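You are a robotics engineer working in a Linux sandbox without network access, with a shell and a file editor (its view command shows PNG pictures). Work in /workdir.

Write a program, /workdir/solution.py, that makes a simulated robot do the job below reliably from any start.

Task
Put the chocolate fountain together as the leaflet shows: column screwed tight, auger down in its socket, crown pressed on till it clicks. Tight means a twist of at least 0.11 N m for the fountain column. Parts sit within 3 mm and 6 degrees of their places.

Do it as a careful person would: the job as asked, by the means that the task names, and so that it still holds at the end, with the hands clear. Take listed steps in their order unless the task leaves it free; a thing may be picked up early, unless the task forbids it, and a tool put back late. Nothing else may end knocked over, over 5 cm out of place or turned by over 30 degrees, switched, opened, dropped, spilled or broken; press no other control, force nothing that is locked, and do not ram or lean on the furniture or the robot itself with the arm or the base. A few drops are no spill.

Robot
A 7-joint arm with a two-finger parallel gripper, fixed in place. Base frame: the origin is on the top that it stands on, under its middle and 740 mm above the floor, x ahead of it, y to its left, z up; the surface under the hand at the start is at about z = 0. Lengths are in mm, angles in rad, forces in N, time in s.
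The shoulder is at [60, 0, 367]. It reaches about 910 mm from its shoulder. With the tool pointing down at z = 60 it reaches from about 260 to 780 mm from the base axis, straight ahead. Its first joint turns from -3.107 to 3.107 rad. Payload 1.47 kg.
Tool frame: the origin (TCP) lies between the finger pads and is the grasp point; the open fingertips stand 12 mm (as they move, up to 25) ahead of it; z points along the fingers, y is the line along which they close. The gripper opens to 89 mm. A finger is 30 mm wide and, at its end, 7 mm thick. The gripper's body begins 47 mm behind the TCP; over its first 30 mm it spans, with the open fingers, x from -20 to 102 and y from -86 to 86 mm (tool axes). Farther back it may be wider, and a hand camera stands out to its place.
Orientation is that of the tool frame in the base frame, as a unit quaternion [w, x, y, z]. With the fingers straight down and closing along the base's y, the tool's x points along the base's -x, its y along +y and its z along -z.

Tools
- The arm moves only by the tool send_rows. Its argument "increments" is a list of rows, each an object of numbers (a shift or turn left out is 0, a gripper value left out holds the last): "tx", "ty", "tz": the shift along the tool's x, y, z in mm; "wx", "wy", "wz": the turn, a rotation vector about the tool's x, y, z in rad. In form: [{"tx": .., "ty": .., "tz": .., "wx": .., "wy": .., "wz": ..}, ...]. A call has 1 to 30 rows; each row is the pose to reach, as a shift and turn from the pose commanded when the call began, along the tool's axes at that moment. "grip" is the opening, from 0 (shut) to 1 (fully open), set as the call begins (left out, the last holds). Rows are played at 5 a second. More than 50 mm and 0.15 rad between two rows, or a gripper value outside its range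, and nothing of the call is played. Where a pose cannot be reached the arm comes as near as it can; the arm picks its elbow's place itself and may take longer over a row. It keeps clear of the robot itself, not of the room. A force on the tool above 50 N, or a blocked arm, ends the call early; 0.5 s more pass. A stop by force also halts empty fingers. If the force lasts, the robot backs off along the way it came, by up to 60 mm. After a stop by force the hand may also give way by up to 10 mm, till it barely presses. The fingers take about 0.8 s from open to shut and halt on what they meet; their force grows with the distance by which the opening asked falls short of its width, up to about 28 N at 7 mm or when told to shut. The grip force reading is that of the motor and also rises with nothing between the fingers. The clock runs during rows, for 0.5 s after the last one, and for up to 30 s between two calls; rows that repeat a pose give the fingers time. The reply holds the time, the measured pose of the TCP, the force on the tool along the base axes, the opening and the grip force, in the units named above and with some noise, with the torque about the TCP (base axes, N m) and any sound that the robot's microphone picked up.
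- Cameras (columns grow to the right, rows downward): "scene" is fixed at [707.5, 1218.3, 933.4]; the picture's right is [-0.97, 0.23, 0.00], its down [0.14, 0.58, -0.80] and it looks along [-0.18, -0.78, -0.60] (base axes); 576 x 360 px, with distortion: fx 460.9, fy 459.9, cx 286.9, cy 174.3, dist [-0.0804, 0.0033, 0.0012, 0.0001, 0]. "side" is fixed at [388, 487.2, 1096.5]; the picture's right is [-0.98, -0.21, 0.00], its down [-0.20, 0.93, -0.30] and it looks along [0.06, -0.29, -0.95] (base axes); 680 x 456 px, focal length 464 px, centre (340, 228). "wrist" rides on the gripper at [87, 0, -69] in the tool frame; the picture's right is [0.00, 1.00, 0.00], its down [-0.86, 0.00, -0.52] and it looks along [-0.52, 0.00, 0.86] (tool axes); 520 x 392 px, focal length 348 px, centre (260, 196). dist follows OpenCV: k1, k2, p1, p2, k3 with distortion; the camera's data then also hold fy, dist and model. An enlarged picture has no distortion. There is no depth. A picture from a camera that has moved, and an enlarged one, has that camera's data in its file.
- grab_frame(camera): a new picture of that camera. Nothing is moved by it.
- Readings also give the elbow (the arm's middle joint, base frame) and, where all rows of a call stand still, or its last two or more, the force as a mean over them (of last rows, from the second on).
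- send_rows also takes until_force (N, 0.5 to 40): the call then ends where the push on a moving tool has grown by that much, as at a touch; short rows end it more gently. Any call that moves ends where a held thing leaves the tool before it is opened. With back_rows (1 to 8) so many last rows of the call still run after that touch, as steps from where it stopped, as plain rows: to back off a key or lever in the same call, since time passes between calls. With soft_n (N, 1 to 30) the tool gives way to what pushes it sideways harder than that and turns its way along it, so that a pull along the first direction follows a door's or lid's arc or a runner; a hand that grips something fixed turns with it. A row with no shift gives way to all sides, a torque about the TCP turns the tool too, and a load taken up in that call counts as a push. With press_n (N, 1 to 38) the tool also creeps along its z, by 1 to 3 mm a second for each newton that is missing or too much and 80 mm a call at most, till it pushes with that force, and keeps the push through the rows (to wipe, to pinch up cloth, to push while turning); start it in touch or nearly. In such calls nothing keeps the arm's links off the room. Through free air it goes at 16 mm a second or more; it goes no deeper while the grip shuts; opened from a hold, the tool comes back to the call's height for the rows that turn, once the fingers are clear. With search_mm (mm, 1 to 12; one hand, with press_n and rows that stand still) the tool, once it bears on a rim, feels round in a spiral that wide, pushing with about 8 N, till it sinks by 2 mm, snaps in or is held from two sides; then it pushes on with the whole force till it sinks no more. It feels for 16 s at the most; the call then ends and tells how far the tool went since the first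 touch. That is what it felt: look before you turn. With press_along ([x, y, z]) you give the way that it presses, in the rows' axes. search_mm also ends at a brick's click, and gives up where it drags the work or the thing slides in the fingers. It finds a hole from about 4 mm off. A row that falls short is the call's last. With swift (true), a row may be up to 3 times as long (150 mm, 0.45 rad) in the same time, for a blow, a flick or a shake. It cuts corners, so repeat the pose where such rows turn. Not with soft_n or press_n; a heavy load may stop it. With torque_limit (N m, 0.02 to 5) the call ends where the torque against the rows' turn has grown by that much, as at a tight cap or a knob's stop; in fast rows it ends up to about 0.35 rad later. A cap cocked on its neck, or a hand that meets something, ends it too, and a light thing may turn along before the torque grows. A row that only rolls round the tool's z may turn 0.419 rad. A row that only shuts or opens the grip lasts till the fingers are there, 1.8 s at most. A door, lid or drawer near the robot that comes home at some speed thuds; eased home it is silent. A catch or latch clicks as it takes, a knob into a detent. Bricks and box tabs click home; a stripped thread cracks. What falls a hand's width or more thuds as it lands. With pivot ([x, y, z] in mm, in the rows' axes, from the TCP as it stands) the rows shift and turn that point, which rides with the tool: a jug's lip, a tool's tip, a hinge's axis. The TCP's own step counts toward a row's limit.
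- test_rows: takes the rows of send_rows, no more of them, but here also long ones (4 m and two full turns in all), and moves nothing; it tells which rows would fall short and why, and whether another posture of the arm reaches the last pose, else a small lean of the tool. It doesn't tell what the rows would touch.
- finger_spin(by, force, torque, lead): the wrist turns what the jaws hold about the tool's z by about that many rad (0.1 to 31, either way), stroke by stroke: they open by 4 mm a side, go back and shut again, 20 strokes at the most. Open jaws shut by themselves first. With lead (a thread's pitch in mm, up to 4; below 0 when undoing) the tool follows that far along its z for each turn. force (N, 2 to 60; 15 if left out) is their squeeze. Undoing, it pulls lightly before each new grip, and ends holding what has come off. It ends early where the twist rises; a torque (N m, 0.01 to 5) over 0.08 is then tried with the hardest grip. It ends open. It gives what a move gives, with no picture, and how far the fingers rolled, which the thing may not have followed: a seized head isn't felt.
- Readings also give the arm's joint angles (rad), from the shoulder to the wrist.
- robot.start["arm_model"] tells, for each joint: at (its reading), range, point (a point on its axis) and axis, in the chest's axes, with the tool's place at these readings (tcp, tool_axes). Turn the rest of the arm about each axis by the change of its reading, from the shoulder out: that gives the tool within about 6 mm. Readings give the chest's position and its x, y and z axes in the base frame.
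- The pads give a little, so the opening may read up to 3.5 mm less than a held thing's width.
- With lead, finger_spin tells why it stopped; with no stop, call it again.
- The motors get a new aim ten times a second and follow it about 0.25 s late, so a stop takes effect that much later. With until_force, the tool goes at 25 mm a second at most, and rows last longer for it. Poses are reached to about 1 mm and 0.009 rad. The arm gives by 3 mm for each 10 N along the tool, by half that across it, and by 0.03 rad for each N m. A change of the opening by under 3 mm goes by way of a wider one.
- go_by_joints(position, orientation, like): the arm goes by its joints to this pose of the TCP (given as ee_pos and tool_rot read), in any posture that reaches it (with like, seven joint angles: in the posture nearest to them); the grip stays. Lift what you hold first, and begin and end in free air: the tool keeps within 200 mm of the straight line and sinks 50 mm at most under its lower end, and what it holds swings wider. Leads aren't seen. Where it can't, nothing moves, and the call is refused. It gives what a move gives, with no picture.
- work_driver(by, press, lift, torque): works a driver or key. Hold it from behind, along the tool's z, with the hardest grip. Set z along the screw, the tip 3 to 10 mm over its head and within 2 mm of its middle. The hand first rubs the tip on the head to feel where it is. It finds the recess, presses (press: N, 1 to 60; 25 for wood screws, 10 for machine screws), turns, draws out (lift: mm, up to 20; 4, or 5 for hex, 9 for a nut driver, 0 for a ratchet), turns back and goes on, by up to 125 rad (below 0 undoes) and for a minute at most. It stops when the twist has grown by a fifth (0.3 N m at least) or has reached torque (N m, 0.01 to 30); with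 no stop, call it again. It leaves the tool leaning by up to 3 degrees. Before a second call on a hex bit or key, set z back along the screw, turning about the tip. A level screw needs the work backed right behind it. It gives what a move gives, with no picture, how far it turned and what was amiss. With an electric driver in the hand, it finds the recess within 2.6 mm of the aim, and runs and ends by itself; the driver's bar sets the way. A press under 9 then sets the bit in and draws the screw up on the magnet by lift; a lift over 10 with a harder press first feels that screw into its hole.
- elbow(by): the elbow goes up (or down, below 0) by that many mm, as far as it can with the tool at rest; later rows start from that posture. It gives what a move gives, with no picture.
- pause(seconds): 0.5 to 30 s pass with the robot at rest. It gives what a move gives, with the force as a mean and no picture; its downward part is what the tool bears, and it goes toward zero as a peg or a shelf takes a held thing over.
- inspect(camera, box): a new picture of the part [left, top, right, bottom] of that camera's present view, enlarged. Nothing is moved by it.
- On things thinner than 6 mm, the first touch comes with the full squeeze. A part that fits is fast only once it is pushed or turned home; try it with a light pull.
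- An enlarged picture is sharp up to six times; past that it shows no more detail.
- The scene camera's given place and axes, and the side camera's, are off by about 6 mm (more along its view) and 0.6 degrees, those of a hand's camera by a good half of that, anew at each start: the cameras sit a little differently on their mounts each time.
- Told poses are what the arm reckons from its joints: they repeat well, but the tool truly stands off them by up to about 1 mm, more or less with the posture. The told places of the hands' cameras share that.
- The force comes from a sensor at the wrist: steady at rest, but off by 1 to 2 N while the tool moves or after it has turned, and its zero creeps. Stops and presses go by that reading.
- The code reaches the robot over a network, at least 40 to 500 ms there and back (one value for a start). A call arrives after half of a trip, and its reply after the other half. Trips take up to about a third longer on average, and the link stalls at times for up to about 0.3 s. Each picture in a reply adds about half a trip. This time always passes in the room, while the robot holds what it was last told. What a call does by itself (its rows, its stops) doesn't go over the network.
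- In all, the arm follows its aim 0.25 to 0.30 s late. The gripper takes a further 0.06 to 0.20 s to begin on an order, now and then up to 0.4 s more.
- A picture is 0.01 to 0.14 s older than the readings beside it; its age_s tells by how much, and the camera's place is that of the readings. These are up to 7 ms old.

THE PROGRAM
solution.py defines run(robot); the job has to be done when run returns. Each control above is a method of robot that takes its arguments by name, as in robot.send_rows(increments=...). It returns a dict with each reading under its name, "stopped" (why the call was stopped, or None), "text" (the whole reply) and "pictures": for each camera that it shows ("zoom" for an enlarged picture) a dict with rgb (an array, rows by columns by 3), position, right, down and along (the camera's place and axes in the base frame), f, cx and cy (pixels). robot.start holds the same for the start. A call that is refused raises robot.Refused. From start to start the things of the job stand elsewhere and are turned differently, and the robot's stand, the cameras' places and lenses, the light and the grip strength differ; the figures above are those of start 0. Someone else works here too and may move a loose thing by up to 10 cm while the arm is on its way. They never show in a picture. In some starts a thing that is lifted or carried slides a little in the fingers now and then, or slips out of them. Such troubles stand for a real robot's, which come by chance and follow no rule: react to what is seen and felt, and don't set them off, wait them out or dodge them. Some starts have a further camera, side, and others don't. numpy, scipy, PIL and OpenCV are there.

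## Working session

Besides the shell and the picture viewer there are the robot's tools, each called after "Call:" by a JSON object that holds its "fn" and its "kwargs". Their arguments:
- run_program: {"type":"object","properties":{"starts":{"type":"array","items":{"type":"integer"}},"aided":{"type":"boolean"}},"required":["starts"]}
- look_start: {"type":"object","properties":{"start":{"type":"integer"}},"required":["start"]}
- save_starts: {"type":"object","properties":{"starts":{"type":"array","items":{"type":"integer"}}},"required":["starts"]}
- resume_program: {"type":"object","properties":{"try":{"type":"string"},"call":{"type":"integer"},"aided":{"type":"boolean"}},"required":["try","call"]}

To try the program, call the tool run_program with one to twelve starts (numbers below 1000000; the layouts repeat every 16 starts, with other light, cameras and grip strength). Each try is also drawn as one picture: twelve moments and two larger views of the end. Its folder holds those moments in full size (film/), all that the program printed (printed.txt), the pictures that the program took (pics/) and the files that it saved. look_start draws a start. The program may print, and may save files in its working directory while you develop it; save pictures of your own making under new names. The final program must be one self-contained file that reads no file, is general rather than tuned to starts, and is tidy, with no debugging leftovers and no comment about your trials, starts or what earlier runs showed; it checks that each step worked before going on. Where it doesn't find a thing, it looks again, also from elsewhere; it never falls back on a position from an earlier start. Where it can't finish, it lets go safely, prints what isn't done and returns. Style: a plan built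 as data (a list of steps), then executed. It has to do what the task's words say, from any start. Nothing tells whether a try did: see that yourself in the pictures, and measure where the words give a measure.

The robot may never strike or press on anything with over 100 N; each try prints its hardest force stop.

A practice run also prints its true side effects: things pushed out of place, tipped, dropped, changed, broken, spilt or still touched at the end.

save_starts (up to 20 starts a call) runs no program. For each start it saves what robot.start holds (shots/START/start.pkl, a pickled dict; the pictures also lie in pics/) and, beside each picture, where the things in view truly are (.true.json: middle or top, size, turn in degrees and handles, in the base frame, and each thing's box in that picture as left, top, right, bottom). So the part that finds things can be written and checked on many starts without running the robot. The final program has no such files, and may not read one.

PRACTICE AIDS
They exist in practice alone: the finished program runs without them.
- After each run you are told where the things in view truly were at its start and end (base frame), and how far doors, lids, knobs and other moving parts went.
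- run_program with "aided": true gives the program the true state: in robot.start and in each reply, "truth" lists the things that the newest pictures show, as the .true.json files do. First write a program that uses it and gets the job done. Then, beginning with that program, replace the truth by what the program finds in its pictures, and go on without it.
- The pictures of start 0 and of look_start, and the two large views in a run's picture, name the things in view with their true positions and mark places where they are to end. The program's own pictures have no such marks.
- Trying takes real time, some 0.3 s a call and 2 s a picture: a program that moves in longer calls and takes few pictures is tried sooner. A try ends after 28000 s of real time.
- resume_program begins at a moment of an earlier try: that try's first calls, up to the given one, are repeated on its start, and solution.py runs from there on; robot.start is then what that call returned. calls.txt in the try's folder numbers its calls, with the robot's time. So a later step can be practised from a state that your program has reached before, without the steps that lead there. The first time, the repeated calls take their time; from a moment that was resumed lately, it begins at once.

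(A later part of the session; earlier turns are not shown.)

```bash
cd /workdir && cat src/25_search.py src/30_arm.py
```

```text
# ---------------------------------------------------------------- searching whole pictures

SEARCH_CELL = 80
ON_THE_BENCH = (30, 30, 0.1, 1e-3, 1e-3, 0.05)


def find_board(views):
    """The red board's rough pose, with its y axis pointing away from the robot, or None."""
    cell = 10.0
    xs, ys = np.arange(-400, 1400, cell), np.arange(-1100, 1100, cell)
    grid = np.dstack([*np.meshgrid(xs, ys), np.full((len(ys), len(xs)), BOARD_TOP)])
    red = np.zeros(grid.shape[:2], np.float32)
    for view in views:
        redness = np.log(cv2.blur(view.rgb, (3, 3)) + 8.0).astype(np.float32) @ np.float32([1, -2, 1])
        mask = np.clip((redness - np.median(redness) - 0.3) / 0.25, 0, 1)
        red = np.maximum(red, cv2.remap(mask, view.project(grid).astype(np.float32), None, cv2.INTER_LINEAR))
    offsets = np.dstack(np.meshgrid(*[np.arange(-45, 46) * cell] * 2))
    best = Sight(0.3, None)
    for angle in np.radians(np.arange(0, 180, 1.5)):
        beyond = (np.abs(offsets @ pose(turn=angle * Z)[:2, :2]) - BOARD_HALF).max(2)
        inside = np.clip(0.5 - beyond / cell, 0, 1)
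        border = np.clip(5.5 - beyond / cell, 0, 1) - inside
        kernel = inside / inside.sum() - 0.5 * border / border.sum()
        _, score, _, (column, row) = cv2.minMaxLoc(cv2.filter2D(red, -1, kernel, borderType=cv2.BORDER_CONSTANT))
        if score > best.score:
            best = Sight(score, pose((xs[column], ys[row], 0), angle * Z))
    if best.pose is not None and local(best.pose, np.zeros(3))[1] > 0:
        return best.pose @ pose(turn=np.pi * Z)
    return best.pose


def find_leaflet(views, board):
    """The pose of the leaflet that stands behind the board, or None."""
    shape, best = SHAPES['leaflet'], Sight(0.0, None)
    for x in range(-420, 421, 60):
        T = board @ pose((x, 180, 0))
        view = max(views, key=lambda view: view.shows(view.project(carry(T, shape.fins))).sum())
        guesses = [T @ pose(turn=angle * Z) for angle in np.radians(np.arange(-6, 7))]
        T = match(view, shape, guesses, 45, keep=2, slack=ON_THE_BENCH, blur=3).pose
        T = refine(views, shape, T, slack=ON_THE_BENCH, blur=3).pose
        traces = [Trace(view, shape, T, 3) for view in views]
        beyond_chance = sum(trace.support(T) - 0.22 * trace.weights.sum() for trace in traces)
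        if beyond_chance > best.score:
            best = Sight(beyond_chance, T)
    return best.pose


def attitudes(shape, T, tilts, fineness=1.0):
    """The pose T with the shape's axis tipped every way by these degrees, about its middle."""
    step = 7.0 / fineness / shape.reach
    spins = around(int(shape.spin_period * shape.radius * fineness / 7) + 1) * shape.spin_period / (2 * np.pi)
    return [turned(T @ pose(turn=spin * Z), tilt * T[:3, :3] @ heading(way), shape.middle(T))
            for tilt in np.radians(tilts) for way in around(int(2 * np.pi * np.sin(tilt) / step) + 1)
            for spin in spins]


def resting(shape, T, floor):
    """The pose T, raised or lowered till the shape touches that height."""
    r, h = shape.hull.T
    return shifted(T, (floor - np.min(T[2, 3] + h * T[2, 2] - r * norm(T[:2, 2]))) * Z)


def unexplained(view, factor, room, name, top):
    """A reduced view that shows the bench up to that height, less the known things but the named one."""
    view = view.reduced(factor)
    view.tint, before = 1.5, view.free
    view.free = np.ones_like(before)
    bench = carry(room.board, corners(*np.linspace(20 - TABLE_HALF, TABLE_HALF - 20, 12).T, (0, top)))
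    view.cover(bench[local(view.camera, bench)[:, 2] > 50])
    view.free = before * (1 - view.free)
    for shape, T in room.others(name):
        view.cover(part_balls(shape, T)[:, :3])
    view.cover(corners(*np.transpose(STAND)))
    view.cover(carry(room.leaflet, SHAPES['leaflet'].fins.reshape(-1, 3)))
    for edge in SHAPES['board'].fins:
        view.cover(carry(room.board, (edge[:, None] + corners((-4, 4), (-4, 4), (-BOARD_TOP, 0))).reshape(-1, 3)))
    return view


def search(views, name, tilts, spots, room):
    """Where around the spots the part may rest at one of the tilts, the likeliest places first."""
    shape, found = room.shapes[name], []
    turns = attitudes(shape, pose(), tilts, 0.7)
    top = 2 * shape.middle(resting(shape, turns[0], 0))[2]
    fine, coarse = ([unexplained(view, factor, room, name, top * (top > 60)) for view in views]
                    for factor in (1, 1 + (shape.reach > 80)))
    for spot in spots:
        probes = spot + corners(*[(-SEARCH_CELL, 0, SEARCH_CELL)] * 2, (0, top))
        shown = [view.shows(view.project(probes)).mean() - degrees_between(view.eye - spot, Z) / 200 for view in views]
        for index in [i for i in np.argsort(shown)[-2:] if shown[i] > max(max(shown) - 0.25, 0)]:
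            view = coarse[index]
            for T in turns:
                T = resting(shape, shifted(T, spot), room.ground(spot))
                middle = shape.middle(T)
                span = int(0.65 * SEARCH_CELL / view.pixel_size(middle)) + 1
                _, score, _, at = cv2.minMaxLoc(view.slide(shape, T, span))
                T = shifted(T, view.at_height(view.project(middle) + at - span, middle[2]) - middle)
                found.append((score, T, index))
    found.sort(key=lambda item: -item[0])
    places, sights = [], []
    for _, T, index in found:
        middle = shape.middle(T)
        if len(sights) < 12 and all(norm(middle - place) > 15 for place in places) and not room.taken(middle, name):
            places.append(middle)
            how = dict(slack=(30, 30, 3, 0.2, 0.2, 0.5), expected=T)
            T = match(fine[index], shape, attitudes(shape, T, PARTS[name].tilts), 10, keep=2, **how).pose
            score, T = refine(fine, shape, T, blur=3, **how)
            shown = sum(view.shows(view.outline(shape, T, 5)[1]).mean() for view in fine)
            sights.append(Sight(score * min(shown, 1) ** 0.5, T))
    return sorted(sights, key=lambda sight: -sight.score)


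# ---------------------------------------------------------------- the arm and the room

FULL_GAP = 89.0
CAMERA_MOUNT = frame((86.7, 0, -69.4), (-0.517, 0, 0.856), Y)
STAND = (-125, -133, -50), (143, 218, 102)


def fingers_shape(gap):
    """The edges of the fingertips that the hand camera sees against the room, in the tool frame."""
    tip, y = tip_reach(gap) - 0.5, gap / 2 + 0.4
    one = np.array([[(-12, y, tip), (12, y, tip)], [(-15.5, y, tip - 4), (-15.5, y, tip - 28)],
                    [(15.5, y + 6.7, tip - 3), (15.5, y + 6.7, tip - 15)], [(14.5, y + 1, tip), (14.5, y + 5.7, tip)]])
    return drawing(np.r_[one, one * [1, -1, 1]], 30, 2)


def finger_balls(gap):
    tip, y = tip_reach(gap), gap / 2
    one = [(x, y + 3.2, tip - back, 3.2) for x in (-12.5, -4, 4, 12.5) for back in (3.5, 14, 30)]
    one += [(x, y + 7, tip - back, 5) for x in (-4, 4) for back in (15, 30)]
    return np.r_[one, np.array(one) * [1, -1, 1, 1]]


def palm_balls(gap):
    """Balls (x, y, z, radius) that fill the hand behind its fingers, camera included."""
    tip, y = tip_reach(gap), gap / 2
    one = [(-6, y + 10, tip - 48, 8), (6, y + 10, tip - 48, 8), (0, y + 26, tip - 62, 11),
           (0, 40 + 0.8 * y, -45 - y / 2, 12), (0, 20, -88, 30), (0, 10, -125, 35), (-45, 5, -93, 15),
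           (-45, 5, -110, 15), (93, 8, -82, 17), (62, 3, -103, 11)]
    one += [(x, side, -60, 14) for x in (-10, 10) for side in (6, 21, 36)]
    return np.r_[one, np.array(one) * [1, -1, 1, 1]]


def part_balls(shape, T):
    outline = np.concatenate([np.linspace(a, b, int(norm(b - a) / 20) + 1, endpoint=False)
                              for a, b in zip(shape.hull, shape.hull[1:])] + [shape.hull[-1:]])
    points = carry(T, [r * heading(angle) + h * Z for r, h in outline for angle in around(6 + int(r / 6))])
    return np.c_[points, np.full(len(points), 2.0)]


def box_distance(points, low, high):
    beyond = np.maximum(low - points, points - high)
    return norm(np.maximum(beyond, 0), axis=-1) + np.minimum(beyond.max(-1), 0)


class Room:
    """What the arm has to keep clear of. The bench and its shelf are laid out from the red board."""

    def __init__(self, board):
        self.board = board
        self.leaflet = None
        self.shapes, self.parts, self.built = dict(SHAPES), {}, ['base']
        self.unknown_below = 280.0

    def ground(self, points):
        return BOARD_TOP * np.all(np.abs(local(self.board, points)[..., :2]) < BOARD_HALF, axis=-1)

    def others(self, *names):
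        return [(self.shapes[name], T) for name, T in self.parts.items() if name not in names]

    def seat(self, name):
        return self.parts['base'] @ pose(PARTS[name].seat * Z)

    def build(self, name):
        """Counts the part as one with the base from now on."""
        self.parts.pop(name, None)
        self.built.append(name)
        self.shapes['base'] = assembled(self.built)

    def taken(self, point, name):
        """Whether that point is off the bench, or something other than the named part stands there."""
        return np.any(np.abs(local(self.board, point)[:2]) > TABLE_HALF) or any(shape.distance(T, point) < 3 or norm(shape.middle(T) - point) < 30
                   for shape, T in self.others(name, 'holder'))

    def spots(self, cell):
        """A grid over the bare bench within the arm's reach."""
        grid = carry(self.board, corners(*[np.arange(cell / 2 - half, half, cell) for half in TABLE_HALF], [0]))
        bare = box_distance(grid + 20 * Z, *STAND) > -20
        if self.leaflet is not None:
            bare &= self.leaflet_distance(grid + 30 * Z) > -20
        return grid[bare & (norm(grid, axis=1) < 1000)]

    def leaflet_distance(self, points):
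        p = local(self.leaflet, points)
        box = box_distance(p, (-LEAFLET_HALF_WIDTH, 0, 0), (LEAFLET_HALF_WIDTH, LEAFLET_DEPTH, LEAFLET_HEIGHT))
        return np.maximum(box, p @ unit(np.array([0, -LEAFLET_HEIGHT, LEAFLET_LEAN]))) - 3

    def distance(self, points, skip=(), ground=True):
        b = local(self.board, points)
        board = box_distance(b, (*-BOARD_HALF, 0), (*BOARD_HALF, BOARD_TOP))
        shelf = np.hypot(np.maximum(170 - b[..., 1], 0), np.maximum(515 - b[..., 2], 0))
        posts = np.hypot(np.abs(b[..., 0]) - 585, b[..., 1] - 385) - 40
        stand = box_distance(points, *STAND)
        pole = norm(points[..., :2] - (-85, 160), axis=-1) - 30
        gaps = [450 - b[..., 1], shelf, posts, stand, pole]
        if ground:
            gaps += [points[..., 2] - self.unknown_below, board]
        if self.leaflet is not None:
            gaps.append(self.leaflet_distance(points))
        gaps = np.min(gaps, axis=0)
        low = points[..., 2] < 400
        for shape, T in self.others(*skip):
            gaps[low] = np.minimum(gaps[low], shape.distance(T, points[low]))
        return gaps


class Kinematics:
    """The arm's model; every method takes many postures at once."""

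    ROLLS = [0, 2, 4, 6]

    def __init__(self, start):
        model, chest = start['arm_model'], np.array(start['chest position'])
        self.at, self.limits = np.array(model['at']), np.array(model['range']).T
        self.points, self.axes = chest + model['point'], unit(np.array(model['axis']))
        self.tool = frame(chest + model['tcp'], self.axes[6], model['tool_axes'][0])
        self.cross = np.array([np.cross(np.eye(3), axis) for axis in self.axes])
        p, a = self.points, self.axes
        balls = [(2, p[1] + share * (p[2] - p[1]), 72) for share in (0.35, 0.7)] + [(2, p[3], 85)]
        balls += [(4, p[4] - back * a[4], 62) for back in (300, 230, 160)]
        balls += [(4, p[4] - back * a[4] + side * a[5], 52) for back, side in ((140, -50), (70, -62), (0, -50), (0, 5))]
        balls += [(5, p[6] - back * a[6], 42) for back in (15, 55, 95)]
        self.ball_links, self.ball_centres, self.ball_radii = map(np.array, zip(*balls))

    def links(self, q):
        change = (np.atleast_2d(q) - self.at)[..., None, None]
        T = np.zeros((len(change), 7, 4, 4))
        T[..., :3, :3] = np.eye(3) + np.sin(change) * self.cross + (1 - np.cos(change)) * (self.cross @ self.cross)
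        T[..., :3, 3] = self.points - (T[..., :3, :3] @ self.points[..., None])[..., 0]
        T[..., 3, 3] = 1
        for joint in range(1, 7):
            T[:, joint] = T[:, joint - 1] @ T[:, joint]
        return T

    def tcp(self, q):
        return self.links(q)[:, 6] @ self.tool

    def seeds(self, targets):
        """Plain elbow-up postures that face the targets."""
        wrist = targets[:, :3, 3] - 250 * targets[:, :3, 2] - self.points[0]
        q = np.tile([0.0, 0.2, 0, 1.9, 0, 1.0, 0], (len(targets), 1))
        q[:, 0] = np.arctan2(wrist[:, 1], wrist[:, 0])
        R = self.tcp(q)[:, :3, :3].transpose(0, 2, 1) @ targets[:, :3, :3]
        q[:, 6] = np.arctan2(R[:, 1, 0] - R[:, 0, 1], R[:, 0, 0] + R[:, 1, 1])
        return q

    def solve(self, targets, q=None):
        """Postures for the targets, and which of them arrive. Given postures are carried on from."""
        fresh = q is None
        q = self.seeds(targets) if fresh else np.array(q)
        rounds = 30 if fresh else 9
        low, high = self.limits
        for i in range(rounds):
            links = self.links(q)
            tcp = links[:, 6] @ self.tool
            miss = np.c_[(targets[:, :3, 3] - tcp[:, :3, 3]) / 300, turn_of(targets @ inv(tcp))]
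            axes = (links[..., :3, :3] @ self.axes[..., None])[..., 0]
            points = (links[..., :3, :3] @ self.points[..., None])[..., 0] + links[..., :3, 3]
            Jt = np.concatenate([np.cross(axes, tcp[:, None, :3, 3] - points) / 300, axes], 2)
            J = Jt.transpose(0, 2, 1)
            wish = np.zeros_like(q)
            if fresh and i < rounds - 5:
                wish = 0.8 * (np.clip(q, low + 0.5, high - 0.5) - q) - q * [0, 0, 0.12, 0, 0.04, 0, 0]
            rest = miss[..., None] - J @ wish[..., None]
            step = wish + (Jt @ np.linalg.solve(J @ Jt + 2e-3 * np.eye(6), rest))[..., 0]
            q += step / np.maximum(1, np.abs(step).max(1, keepdims=True) / 0.4)
            if fresh:
                q[:, self.ROLLS] = (q[:, self.ROLLS] + np.pi) % (2 * np.pi) - np.pi
        nimble = np.linalg.eigvalsh(J @ Jt)[:, 0] > 0.07 ** 2
        return q, nimble & (norm(miss, axis=1) < 4e-3) & self.within_limits(q)

    def within_limits(self, q):
        return np.all((q > self.limits[0] + 0.06) & (q < self.limits[1] - 0.06), axis=1)

    def strain(self, q):
        """How awkward the postures are."""
        low, high = self.limits
        return (2 * np.abs(np.clip(q, low + 0.5, high - 0.5) - q).sum(1) + 0.3 * np.abs(q[:, 2])
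                + 0.2 * np.abs(q[:, 4]) + 2 * np.maximum(1.0 - q[:, 3], 0))

    def clearance(self, q, room, hand, skip=()):
        """The least gap between the room and the arm with the balls hand at its tool."""
        links = self.links(q)
        own, tcp = links[:, self.ball_links], links[:, 6] @ self.tool
        arm = (own[..., :3, :3] @ self.ball_centres[..., None])[..., 0] + own[..., :3, 3]
        tool = hand[:, :3] @ tcp[:, :3, :3].transpose(0, 2, 1) + tcp[:, None, :3, 3]
        centres, radii = np.concatenate([arm, tool], 1), np.r_[self.ball_radii + 8, hand[:, 3]]
        gaps = (room.distance(centres, skip) - radii).min(1)
        outer, outer_radii = centres[:, 6:], radii[6:]
        trunk = norm(outer - np.clip(outer, self.points[0] - 300 * Z, self.points[0]), axis=2) - 85
        upper_arm = (norm(outer[:, :, None] - arm[:, None, :2], axis=3)).min(2) - 60
        return np.minimum(gaps, (np.minimum(trunk, upper_arm) - outer_radii).min(1))


Route = namedtuple('Route', 'cost index joints')


class Arm:
    """Moves the robot, and keeps its latest readings and what it holds."""

    def __init__(self, robot):
        self.robot, self.reading = robot, robot.start
        self.model = Kinematics(robot.start)
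        self.room = None
        self.held, self.grip, self.in_hand = None, None, None
        self.clicked = False
        self.chance = np.random.default_rng(0)

    def call(self, control, **arguments):
        try:
            reply = getattr(self.robot, control)(**arguments)
        except self.robot.Refused as refusal:
            raise Trouble(f'{control} was refused: {refusal}') from None
        if 'ee_pos' in reply:
            self.reading = reply
        self.clicked |= any(sound in str(reply.get('heard')) for sound in ('snap', 'click'))
        return reply

    @property
    def tcp(self):
        w, x, y, z = self.reading['tool_rot']
        return pose(self.reading['ee_pos'], Rotation.from_quat([x, y, z, w]).as_rotvec())

    @property
    def part(self):
        """The pose of the held part."""
        return self.tcp @ self.in_hand

    @property
    def joints(self):
        return np.array(self.reading['joint angles'])

    @property
    def gap(self):
        return self.reading['finger_gap']

    def rest(self):
        """Waits a moment and gives the mean force on the tool."""
        reply = self.call('pause', seconds=0.5)
        return np.array(reply.get('mean force', reply['wrist_force']))

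    def hand_balls(self):
        balls = [finger_balls(self.gap), palm_balls(self.gap)]
        if self.held:
            balls.append(part_balls(SHAPES[self.held], self.in_hand))
        return np.concatenate(balls)

    def set_gap(self, gap, rows=2):
        return self.call('send_rows', increments=[{'tz': 0.0}] * rows, grip=float(np.clip(gap / FULL_GAP, 0, 1)))

    def line(self, target, step=20.0, **options):
        """Goes straight to the pose. Tells whether the move ran to its end."""
        change = inv(self.tcp) @ target
        shift, turn = change[:3, 3], turn_of(change)
        count = int(max(norm(shift) / step, norm(turn) / 0.08)) + 1
        if count > 30:
            return self.line(self.tcp @ pose(shift / 2, turn / 2), step, **options) and self.line(target, step, **options)
        rows = [dict(zip(('tx', 'ty', 'tz', 'wx', 'wy', 'wz'), (np.r_[shift, turn] * (i + 1) / count).tolist()))
                for i in range(count)]
        return not self.call('send_rows', increments=rows, **options)['stopped']

    def settle(self, target, within=0.25):
        """Goes to a pose in free air and takes out what is left over."""
        for _ in range(3):
            change = inv(self.tcp) @ target
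            if norm(change[:3, 3]) < within and norm(turn_of(change)) < within / 80:
                break
            if not self.line(target):
                raise Trouble(f'the arm was stopped: {self.reading["stopped"]}')

    def routes(self, paths, hand, margin, costs=0.0, skip=(), here=False):
        """Ranks those paths (rows of tool poses) that the arm can follow with margin to spare.

        here: the arm keeps its present posture, else it may take up any at a path's beginning.
        """
        paths = np.asarray(paths)
        if not len(paths):
            return []
        index = np.arange(len(paths))
        first, ok = self.model.solve(paths[:, 0], np.tile(self.joints, (len(paths), 1)) if here else None)
        q, gaps, strain = first, np.full(len(paths), np.inf), np.zeros(len(paths))
        for key in range(paths.shape[1]):
            if key:
                q, ok = self.model.solve(paths[index, key], q)
            if ok.any():
                index, q = index[ok], q[ok]
                gaps[index] = np.minimum(gaps[index], self.model.clearance(q, self.room, hand, skip))
                strain[index] = np.maximum(strain[index], self.model.strain(q))
                ok = gaps[index] > margin
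            if not ok.any():
                return []
            index, q = index[ok], q[ok]
        costs = costs + strain + 6 / np.clip(gaps - margin + 4, 4, 40) + 0.04 * np.abs(first - self.joints).max(1)
        return [Route(costs[i], i, first[i]) for i in index[np.argsort(costs[index])]]

    def back_out(self):
        """If the arm is close to something, goes straight to where it has more room."""
        hand, tcp = self.hand_balls(), self.tcp
        now = self.model.clearance(self.joints, self.room, hand)[0]
        if now > 20:
            return
        front = -self.room.board[:3, 1]
        ways = unit(np.array([Z, -tcp[:3, 2], front, front + 0.4 * Z, Z - unit(tcp[:3, 3] * [1, 1, 0])]))
        q, open_way, gaps = np.tile(self.joints, (len(ways), 1)), np.ones(len(ways), bool), now
        best = now + 3, None
        for far in np.arange(15, 200, 15):
            targets = np.array([shifted(tcp, far * way) for way in ways])
            q, ok = self.model.solve(targets, q)
            before, gaps = gaps, self.model.clearance(q, self.room, hand)
            open_way &= ok & (gaps > np.minimum(np.maximum(now, before) - 2, 10))
            worth = np.where(open_way, np.minimum(gaps, 35) - 0.03 * far, -np.inf)
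            if worth.max() > best[0]:
                best = worth.max(), targets[worth.argmax()]
        if best[1] is not None:
            self.line(best[1], step=10)

    def rise(self, far):
        """Goes straight up by that much, or as far as there is room."""
        hand, q, top = self.hand_balls(), self.joints[None], None
        margin = min(self.model.clearance(q, self.room, hand)[0] - 3, 30)
        for up in np.arange(20, far, 20):
            T = shifted(self.tcp, up * Z)
            q, ok = self.model.solve(T[None], q)
            if not ok[0] or self.model.clearance(q, self.room, hand)[0] < margin:
                break
            top = T
        if top is not None and not self.line(top):
            raise Trouble(f'the arm was stopped: {self.reading["stopped"]}')

    def way_to(self, goal):
        """Postures that lead to the goal through free air, by up to two stops, or None."""
        ends, hand = np.array([self.joints, goal]), self.hand_balls()
        poses, end_gaps = self.model.tcp(ends), self.model.clearance(ends, self.room, hand)

        def fit(q):
            tcp = self.model.tcp(q)
            from_ends = norm(tcp[:, None, :3, 3] - poses[:, :3, 3], axis=2)
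            needed = np.minimum(25, (end_gaps - 3 + 0.15 * np.maximum(from_ends - 50, 0)).min(1))
            good = self.model.within_limits(q) & (self.model.clearance(q, self.room, hand) > needed)
            if self.held:
                tilts, end_tilts = (np.arccos(np.clip((T @ self.in_hand)[:, 2, 2], -1, 1)) for T in (tcp, poses))
                good &= tilts < end_tilts.max() + 0.6
            return good

        @cache
        def free(a, b):
            return fit(np.linspace(nodes[a], nodes[b], int(np.abs(nodes[a] - nodes[b]).max() / 0.035) + 4)[1:]).all()

        shifts = [up * Z - forward * self.room.board[:3, 1] for up, forward in product((50, 130, 240), (0, 120))]
        raised = np.array([shifted(T, shift) for T in poses for shift in shifts])
        stops = self.model.solve(raised, np.repeat(ends, len(shifts), axis=0))[0]
        scatter = self.chance.normal([0, -0.2, 0, 0, 0, 0, 0], [0.3, 0.35, 0.15, 0.35, 0.3, 0.35, 0.4], (500, 7))
        stops = np.r_[stops, ends[0] + self.chance.random((500, 1)) * (ends[1] - ends[0]) + scatter]
        nodes = np.r_[ends, stops[fit(stops)][:60]]
        length = np.abs((nodes[:, None] - nodes) * [1, 1.5, 1, 1, 0.6, 0.6, 0.4]).max(2) + 0.3
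        chains = [(0, *stops, 1) for count in range(3) for stops in permutations(range(2, len(nodes)), count)]
        for chain in sorted(chains, key=lambda chain: length[chain[:-1], chain[1:]].sum()):
            if free(*chain[-2:]) and all(map(free, chain, chain[1:])):
                return nodes[list(chain[1:])]
        return None

    def travel(self, routes):
        """Goes to the beginning of the best route to which there is a way, and gives its index."""
        self.back_out()
        for route in routes[:8]:
            way = self.way_to(route.joints)
            if way is not None and all(self.swing(q) for q in way):
                return route.index
        raise NoWay('there is no free way for the arm')

    def swing(self, goal):
        """Goes by the joints, in pieces short enough for the arm to take the direct way."""
        q = np.linspace(self.joints, goal, 13)
        poses = self.model.tcp(q)
        p = poses[:, :3, 3]
        if norm(p - np.linspace(p[0], p[-1], 13), axis=1).max() > 130 or p[:, 2].min() < min(p[0, 2], p[-1, 2]) - 30:
            return self.swing(q[6]) and self.swing(goal)
        x, y, z, w = Rotation.from_matrix(poses[-1, :3, :3]).as_quat().tolist()
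        try:
            reply = self.call('go_by_joints', position=p[-1].tolist(), orientation=[w, x, y, z], like=goal.tolist())
        except Trouble:
            return np.abs(goal - q[0]).max() > 0.4 and self.swing(q[6]) and self.swing(goal)
        if reply['stopped']:
            raise Trouble(f'the arm was stopped: {reply["stopped"]}')
        return True
```

```bash
cd /workdir && cat src/40_eyes.py
```

```text
# ---------------------------------------------------------------- looking with the hand camera

SURE = 0.34
SWEEP_SPOTS = [(-280, -130, 0), (-280, 110, 0), (0, 200, 0), (280, 150, 0), (280, -130, 0), (0, -170, 0)]
CALIBRATION_LOOKS = [(380, 32, 0), (220, 32, 2), (220, 58, 2.6), (220, 4, 0), (220, 32, -2), (240, 58, -1.2)]


def surroundings(shape, T, margin):
    return (part_balls(shape, T)[:, None, :3] + margin * np.r_[np.eye(3), -np.eye(3)]).reshape(-1, 3)


class Eyes:
    """Takes pictures, and keeps the room's record of where the parts are."""

    def __init__(self, arm):
        self.arm, self.mount = arm, CAMERA_MOUNT
        self.lens = View.of(arm.robot.start['pictures']['wrist'])

    @property
    def room(self):
        return self.arm.room

    def snap(self, points=None):
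        """A picture of the hand camera, enlarged so far as it still holds the given points."""
        self.arm.rest()
        tcp, gap = self.arm.tcp, self.arm.gap
        if points is None:
            picture = self.arm.call('grab_frame', camera='wrist')['pictures']['wrist']
        else:
            self.lens.camera = tcp @ self.mount
            pixels = self.lens.project(points)
            middle = np.clip(pixels, 30, self.lens.size - 30).mean(0)
            low = np.maximum(np.minimum(pixels.min(0), middle - 30), 0)
            high = np.minimum(np.maximum(pixels.max(0), middle + 30), self.lens.size)
            picture = self.arm.call('inspect', camera='wrist', box=[int(v) for v in (*low, *high)])['pictures']['zoom']
        view = View.of(picture)
        view.camera = tcp @ self.mount
        tip = tip_reach(gap)
        for side in (1, -1):
            for half_width, inner, outer, front, back in ((17, -0.7, 7.5, -1, 42), (10, 5, 13, 7, 42),
                                                          (15, 0, 32, 40, 62)):
                view.cover(carry(tcp, corners((-half_width, half_width), side * (gap / 2 + np.array([inner, outer])),
                                              (tip - front, tip - back))))
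        return view

    def face(self, point, distance, slant=30.0, bearing=None, target=None):
        """Brings the camera to look at the point from about that distance, slant (degrees) and bearing.

        With target, a part's name, no other part may stand in the line of sight.
        """
        poses, costs = [], []
        for far, tip, azimuth in product((1, 1.3, 1.7, 2.2), (4, 18, 32, 46, 58), around(12)):
            back = np.cos(np.radians(tip)) * Z + np.sin(np.radians(tip)) * heading(azimuth)
            eye = point + far * distance * back
            cost = 1.5 * (far - 1) + abs(tip - slant) / 25
            if bearing is not None:
                cost += 1.5 * (1 - np.cos(azimuth - bearing))
            if target:
                probes = point + min(SHAPES[target].radius, 50) * np.array([heading(a) for a in around(6)])
                cost += sum(6 * shape.hides(local(T, probes), local(T, eye)).mean()
                            for shape, T in self.room.others(target) if norm(local(T, point)[:2]) > 30)
            camera = frame(eye, -back, heading(azimuth + np.pi / 2))
            for roll in around(6):
                poses.append([camera @ pose(turn=roll * Z) @ pose(turn=-0.08 * X) @ inv(self.mount)])
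                costs.append(cost + 1.5 * max(0.0, poses[-1][0][2, 2] + 0.8))
        hand = np.r_[self.arm.hand_balls(), finger_balls(FULL_GAP), palm_balls(FULL_GAP)]
        self.arm.travel(self.arm.routes(poses, hand, 28, np.array(costs)))
        if not self.arm.held and self.arm.gap < FULL_GAP - 2:
            self.arm.set_gap(FULL_GAP)

    def sweep(self, slant=0):
        """Pictures of the whole bench."""
        views = []
        for spot in carry(self.room.board, SWEEP_SPOTS):
            with suppress(NoWay):
                self.face(spot, 480, slant)
                views.append(self.snap())
        if not views:
            raise Trouble('the arm cannot look over the bench')
        return views

    def survey(self):
        """Maps the bench and the things on it, and measures how the camera sits on the hand."""
        fixed = [View.of(self.arm.call('grab_frame', camera=camera)['pictures'][camera])
                 for camera in ('scene', 'side') if camera in self.arm.robot.start['pictures']]
        board = next((T for T in (find_board([view]) for view in fixed) if T is not None), None)
        if board is None:
            raise Trouble('the work board is not in sight')
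        room = self.arm.room = Room(board)
        views = self.sweep()
        self.map_bench(views)
        room.unknown_below = SHAPES['auger'].height + BOARD_TOP
        self.find('base', views)
        self.calibrate(views)
        self.read_name_plate()
        self.map_bench(views)
        room.parts['auger'] = room.parts['holder'] = room.board @ pose(HOLDER_ON_BOARD)
        for name in ('large tier', 'medium tier', 'small tier', 'crown', 'guide', 'column'):
            sights = search(views, name, (0, 4) if name == 'column' else (0,), room.spots(SEARCH_CELL), room)
            if name == 'column' and not any(sight.score > 0.4 for sight in sights):
                sights += search(views, name, PARTS[name].fallen, room.spots(SEARCH_CELL), room)
            if sights:
                room.parts[name] = max(sights, key=lambda sight: sight.score).pose
        room.unknown_below = 0.0

    def map_bench(self, views):
        board = find_board(views)
        if board is None:
            raise Trouble('the hand camera does not show the work board')
        halved = [view.reduced(2) for view in views]
        self.room.board = refine(halved, SHAPES['board'], board, blur=10, slack=ON_THE_BENCH).pose
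        self.room.leaflet = find_leaflet(views, self.room.board)

    def calibrate(self, sweep):
        """Finds the camera's mount from looks at the base and at the fingers, and corrects the sweep by it."""
        shape, T = SHAPES['base'], self.room.parts['base']
        views, fits = [], []
        for distance, slant, bearing in CALIBRATION_LOOKS:
            self.face(on_axis(T, 75), distance, slant, bearing_of(T[:3, 3]) + bearing)
            view = self.snap(carry(T, corners((-105, 105), (-105, 105), (60, 100))))
            sight = match(view, shape, attitudes(shape, T, (0, 3)), 15)
            if sight.score > SURE:
                views.append(view)
                fits.append(sight.pose)
        if len(views) < len(CALIBRATION_LOOKS) - 1:
            raise Trouble('the base went out of sight')
        mount, T, off = calibrate(views, fits, shape, self.mount)
        if off > 1.2:
            raise Trouble(f'the looks at the base disagree by {off:.1f} mm')
        blurred = View(np.mean([view.rgb for view in sweep], 0), mount, self.lens.f, self.lens.centre)
        fingers = refine([blurred], fingers_shape(FULL_GAP), pose(), blur=4, slack=(5, 5, 5, 1e-4, 1e-4, 1e-4)).pose
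        for view in sweep:
            view.camera = view.camera @ inv(self.mount) @ mount
        self.mount = inv(fingers) @ mount
        for view in sweep + views:
            view.camera = view.camera @ inv(mount) @ self.mount
        self.room.parts['base'] = refine(views, shape, T, blur=2.5).pose

    def read_name_plate(self):
        """Tells by its name plate how the base, and with it the auger's six-sided socket, is turned."""
        base, shape = self.room.parts['base'], SHAPES['name plate']
        front, best = -self.room.board[:3, 1], -1.0
        for _ in range(4):
            self.face(on_axis(base, 50), 280, 90, bearing_of(front))
            view = self.snap(surroundings(SHAPES['base'], base, 0))
            score, T = max((refine([view], shape, base @ pose(turn=spin * Z), [(SHAPES['base'], base)], blur=2.5,
                                   slack=(0.1, 0.1, 0.1, 1e-4, 1e-4, 0.1)) for spin in around(72)),
                           key=lambda sight: sight.score)
            front = -T[:3, 1] if score > 0.5 else heading(bearing_of(front) + 1.7)
            facing = front @ heading(bearing_of(view.eye - base[:3, 3]))
            if score > 0.5 and facing > best:
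                self.room.parts['base'], best = frame(base[:3, 3], base[:3, 2], T[:3, 0]), facing
            if best > 0.5:
                break

    def spot(self, name, T, tilts=(0,), span=8.0):
        """Looks for the part near the pose T, from where the camera is."""
        shape = self.room.shapes[name]
        view = self.snap(surroundings(shape, T, span + 4))
        return match(view, shape, attitudes(shape, T, tilts), span, self.room.others(name), keep=6,
                     slack=(30, 30, 1, 0.5, 0.5, 0.5), expected=T)

    def confirm(self, name, T):
        """Goes to look at the pose T. If the part is there, notes just how it stands."""
        shape = self.room.shapes[name]
        try:
            self.face(shape.middle(T), 380, 45 if shape.height > 100 and T[2, 2] > 0.5 else 30, target=name)
        except NoWay:
            return False
        sight = self.spot(name, T, PARTS[name].tilts, 20)
        if sight.score > SURE:
            self.room.parts[name] = sight.pose
        return sight.score > SURE

    def looks_round(self, last, earlier):
        """Pictures and spots to search in them: near the last known pose first, then all over the bench."""
        spots = self.room.spots(SEARCH_CELL)
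        if last is not None:
            with suppress(NoWay):
                self.face(last[:3, 3], 430, 15)
                yield [self.snap()], spots[norm(spots[:, :2] - last[:2, 3], axis=1) < 220]
        if earlier:
            yield earlier, spots
        for slant in (0, 35):
            yield self.sweep(slant), spots

    def find(self, name, earlier=()):
        """Makes sure of where the part is, and searches for it if it is not where it was."""
        room, last = self.room, self.room.parts.get(name)
        if last is not None and self.confirm(name, last):
            return
        room.parts.pop(name, None)
        known_below = room.unknown_below
        room.unknown_below = max(known_below, room.shapes[name].height + BOARD_TOP)
        try:
            for views, spots in self.looks_round(last, earlier):
                for tilts in filter(None, (PARTS[name].tilts[:2], PARTS[name].fallen)):
                    sights = search(views, name, tilts, spots, room)
                    if any(self.confirm(name, sight.pose) for sight in sights[:3] if sight.score > 0.2):
                        return
        finally:
            room.unknown_below = known_below
        raise Trouble(f'the {name} is nowhere to be seen')

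    def check_hand(self):
        """Measures how the held part sits between the fingers, where it may have sunk or swung."""
        arm, shape = self.arm, SHAPES[self.arm.held]
        view = self.snap(np.r_[surroundings(shape, arm.part, 10), surroundings(shape, shifted(arm.part, -20 * Z), 5)])
        view.camera = self.mount
        others = [(other, inv(arm.tcp) @ T) for other, T in self.room.others()]
        how = dict(slack=(20, 1, 20, 0.02, 0.4, 0.02))
        pads, down, notch = (tip_reach(arm.gap) - 6) * Z, -arm.tcp[2, :3], 4 / shape.reach
        guesses = [shifted(turned(arm.in_hand, angle * Y, pads), sunk * down * [1, 0, 1])
                   for angle in np.arange(-8, 9) * notch for sunk in range(0, 37, 4)]
        unmoved = refine([view], shape, arm.in_hand, others, **how)
        slid = match(view, shape, guesses, 4, others, level=False, keep=10, **how)
        sight = slid if slid.score > 1.05 * unmoved.score else unmoved
        if sight.score > SURE:
            arm.in_hand = sight.pose
        return sight.score > SURE

    def check_fountain(self):
        """Sees, past the held part, that the fountain is still there, and just where."""
        arm, shape, T = self.arm, self.room.shapes['base'], self.room.parts['base']
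        view = self.snap(surroundings(shape, T, 3))
        others = [(SHAPES[arm.held], arm.part), *self.room.others('base')]
        sight = refine([view], shape, T, others, slack=(0.3, 0.3, 0.05, 1e-4, 1e-4, 1e-4))
        if sight.score > 0.25:
            self.room.parts['base'] = sight.pose
        return sight.score > 0.25 or Trace(view, shape, T, 1, others).weights.sum() < 60

    def misfit(self, name, bearing=None):
        """Looks at the fountain from the side. Gives the mm and degrees by which the part is off its seat."""
        room, shape = self.room, SHAPES[name]
        self.face(on_axis(room.seat(name), shape.height - 15), 250, 58, bearing)
        rest = assembled([other for other in room.built if other != name])
        base = room.parts['base']
        view = self.snap(surroundings(rest, base, 5))
        sight = match(view, rest, [base], 8, [(shape, room.seat(name))], slack=(3, 3, 0.2, 2e-3, 2e-3, 2e-3))
        if sight.score < SURE:
            self.find('base')
            raise Trouble('the fountain was not where it had stood')
        room.parts['base'] = sight.pose
        seat, others = room.seat(name), [(rest, sight.pose)]
        showing = carry(seat, view.outline(shape, seat, 3, others)[0])
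        view = self.snap((showing[:, None] + corners(*[(-10, 10)] * 3)).reshape(-1, 3))
        guesses = [T @ pose(rise * Z) for T in attitudes(shape, seat, (0,)) for rise in (0, 5, 10)]
        sight = match(view, shape, guesses, 4, others, level=False, slack=(0.3, 0.3, 20, 0.03, 0.03, 0.5))
        if sight.score < SURE:
            raise Trouble(f'the {name} does not show in its seat')
        return norm(shape.middle(sight.pose) - shape.middle(seat)), degrees_between(sight.pose[:3, 2], seat[:3, 2])
```

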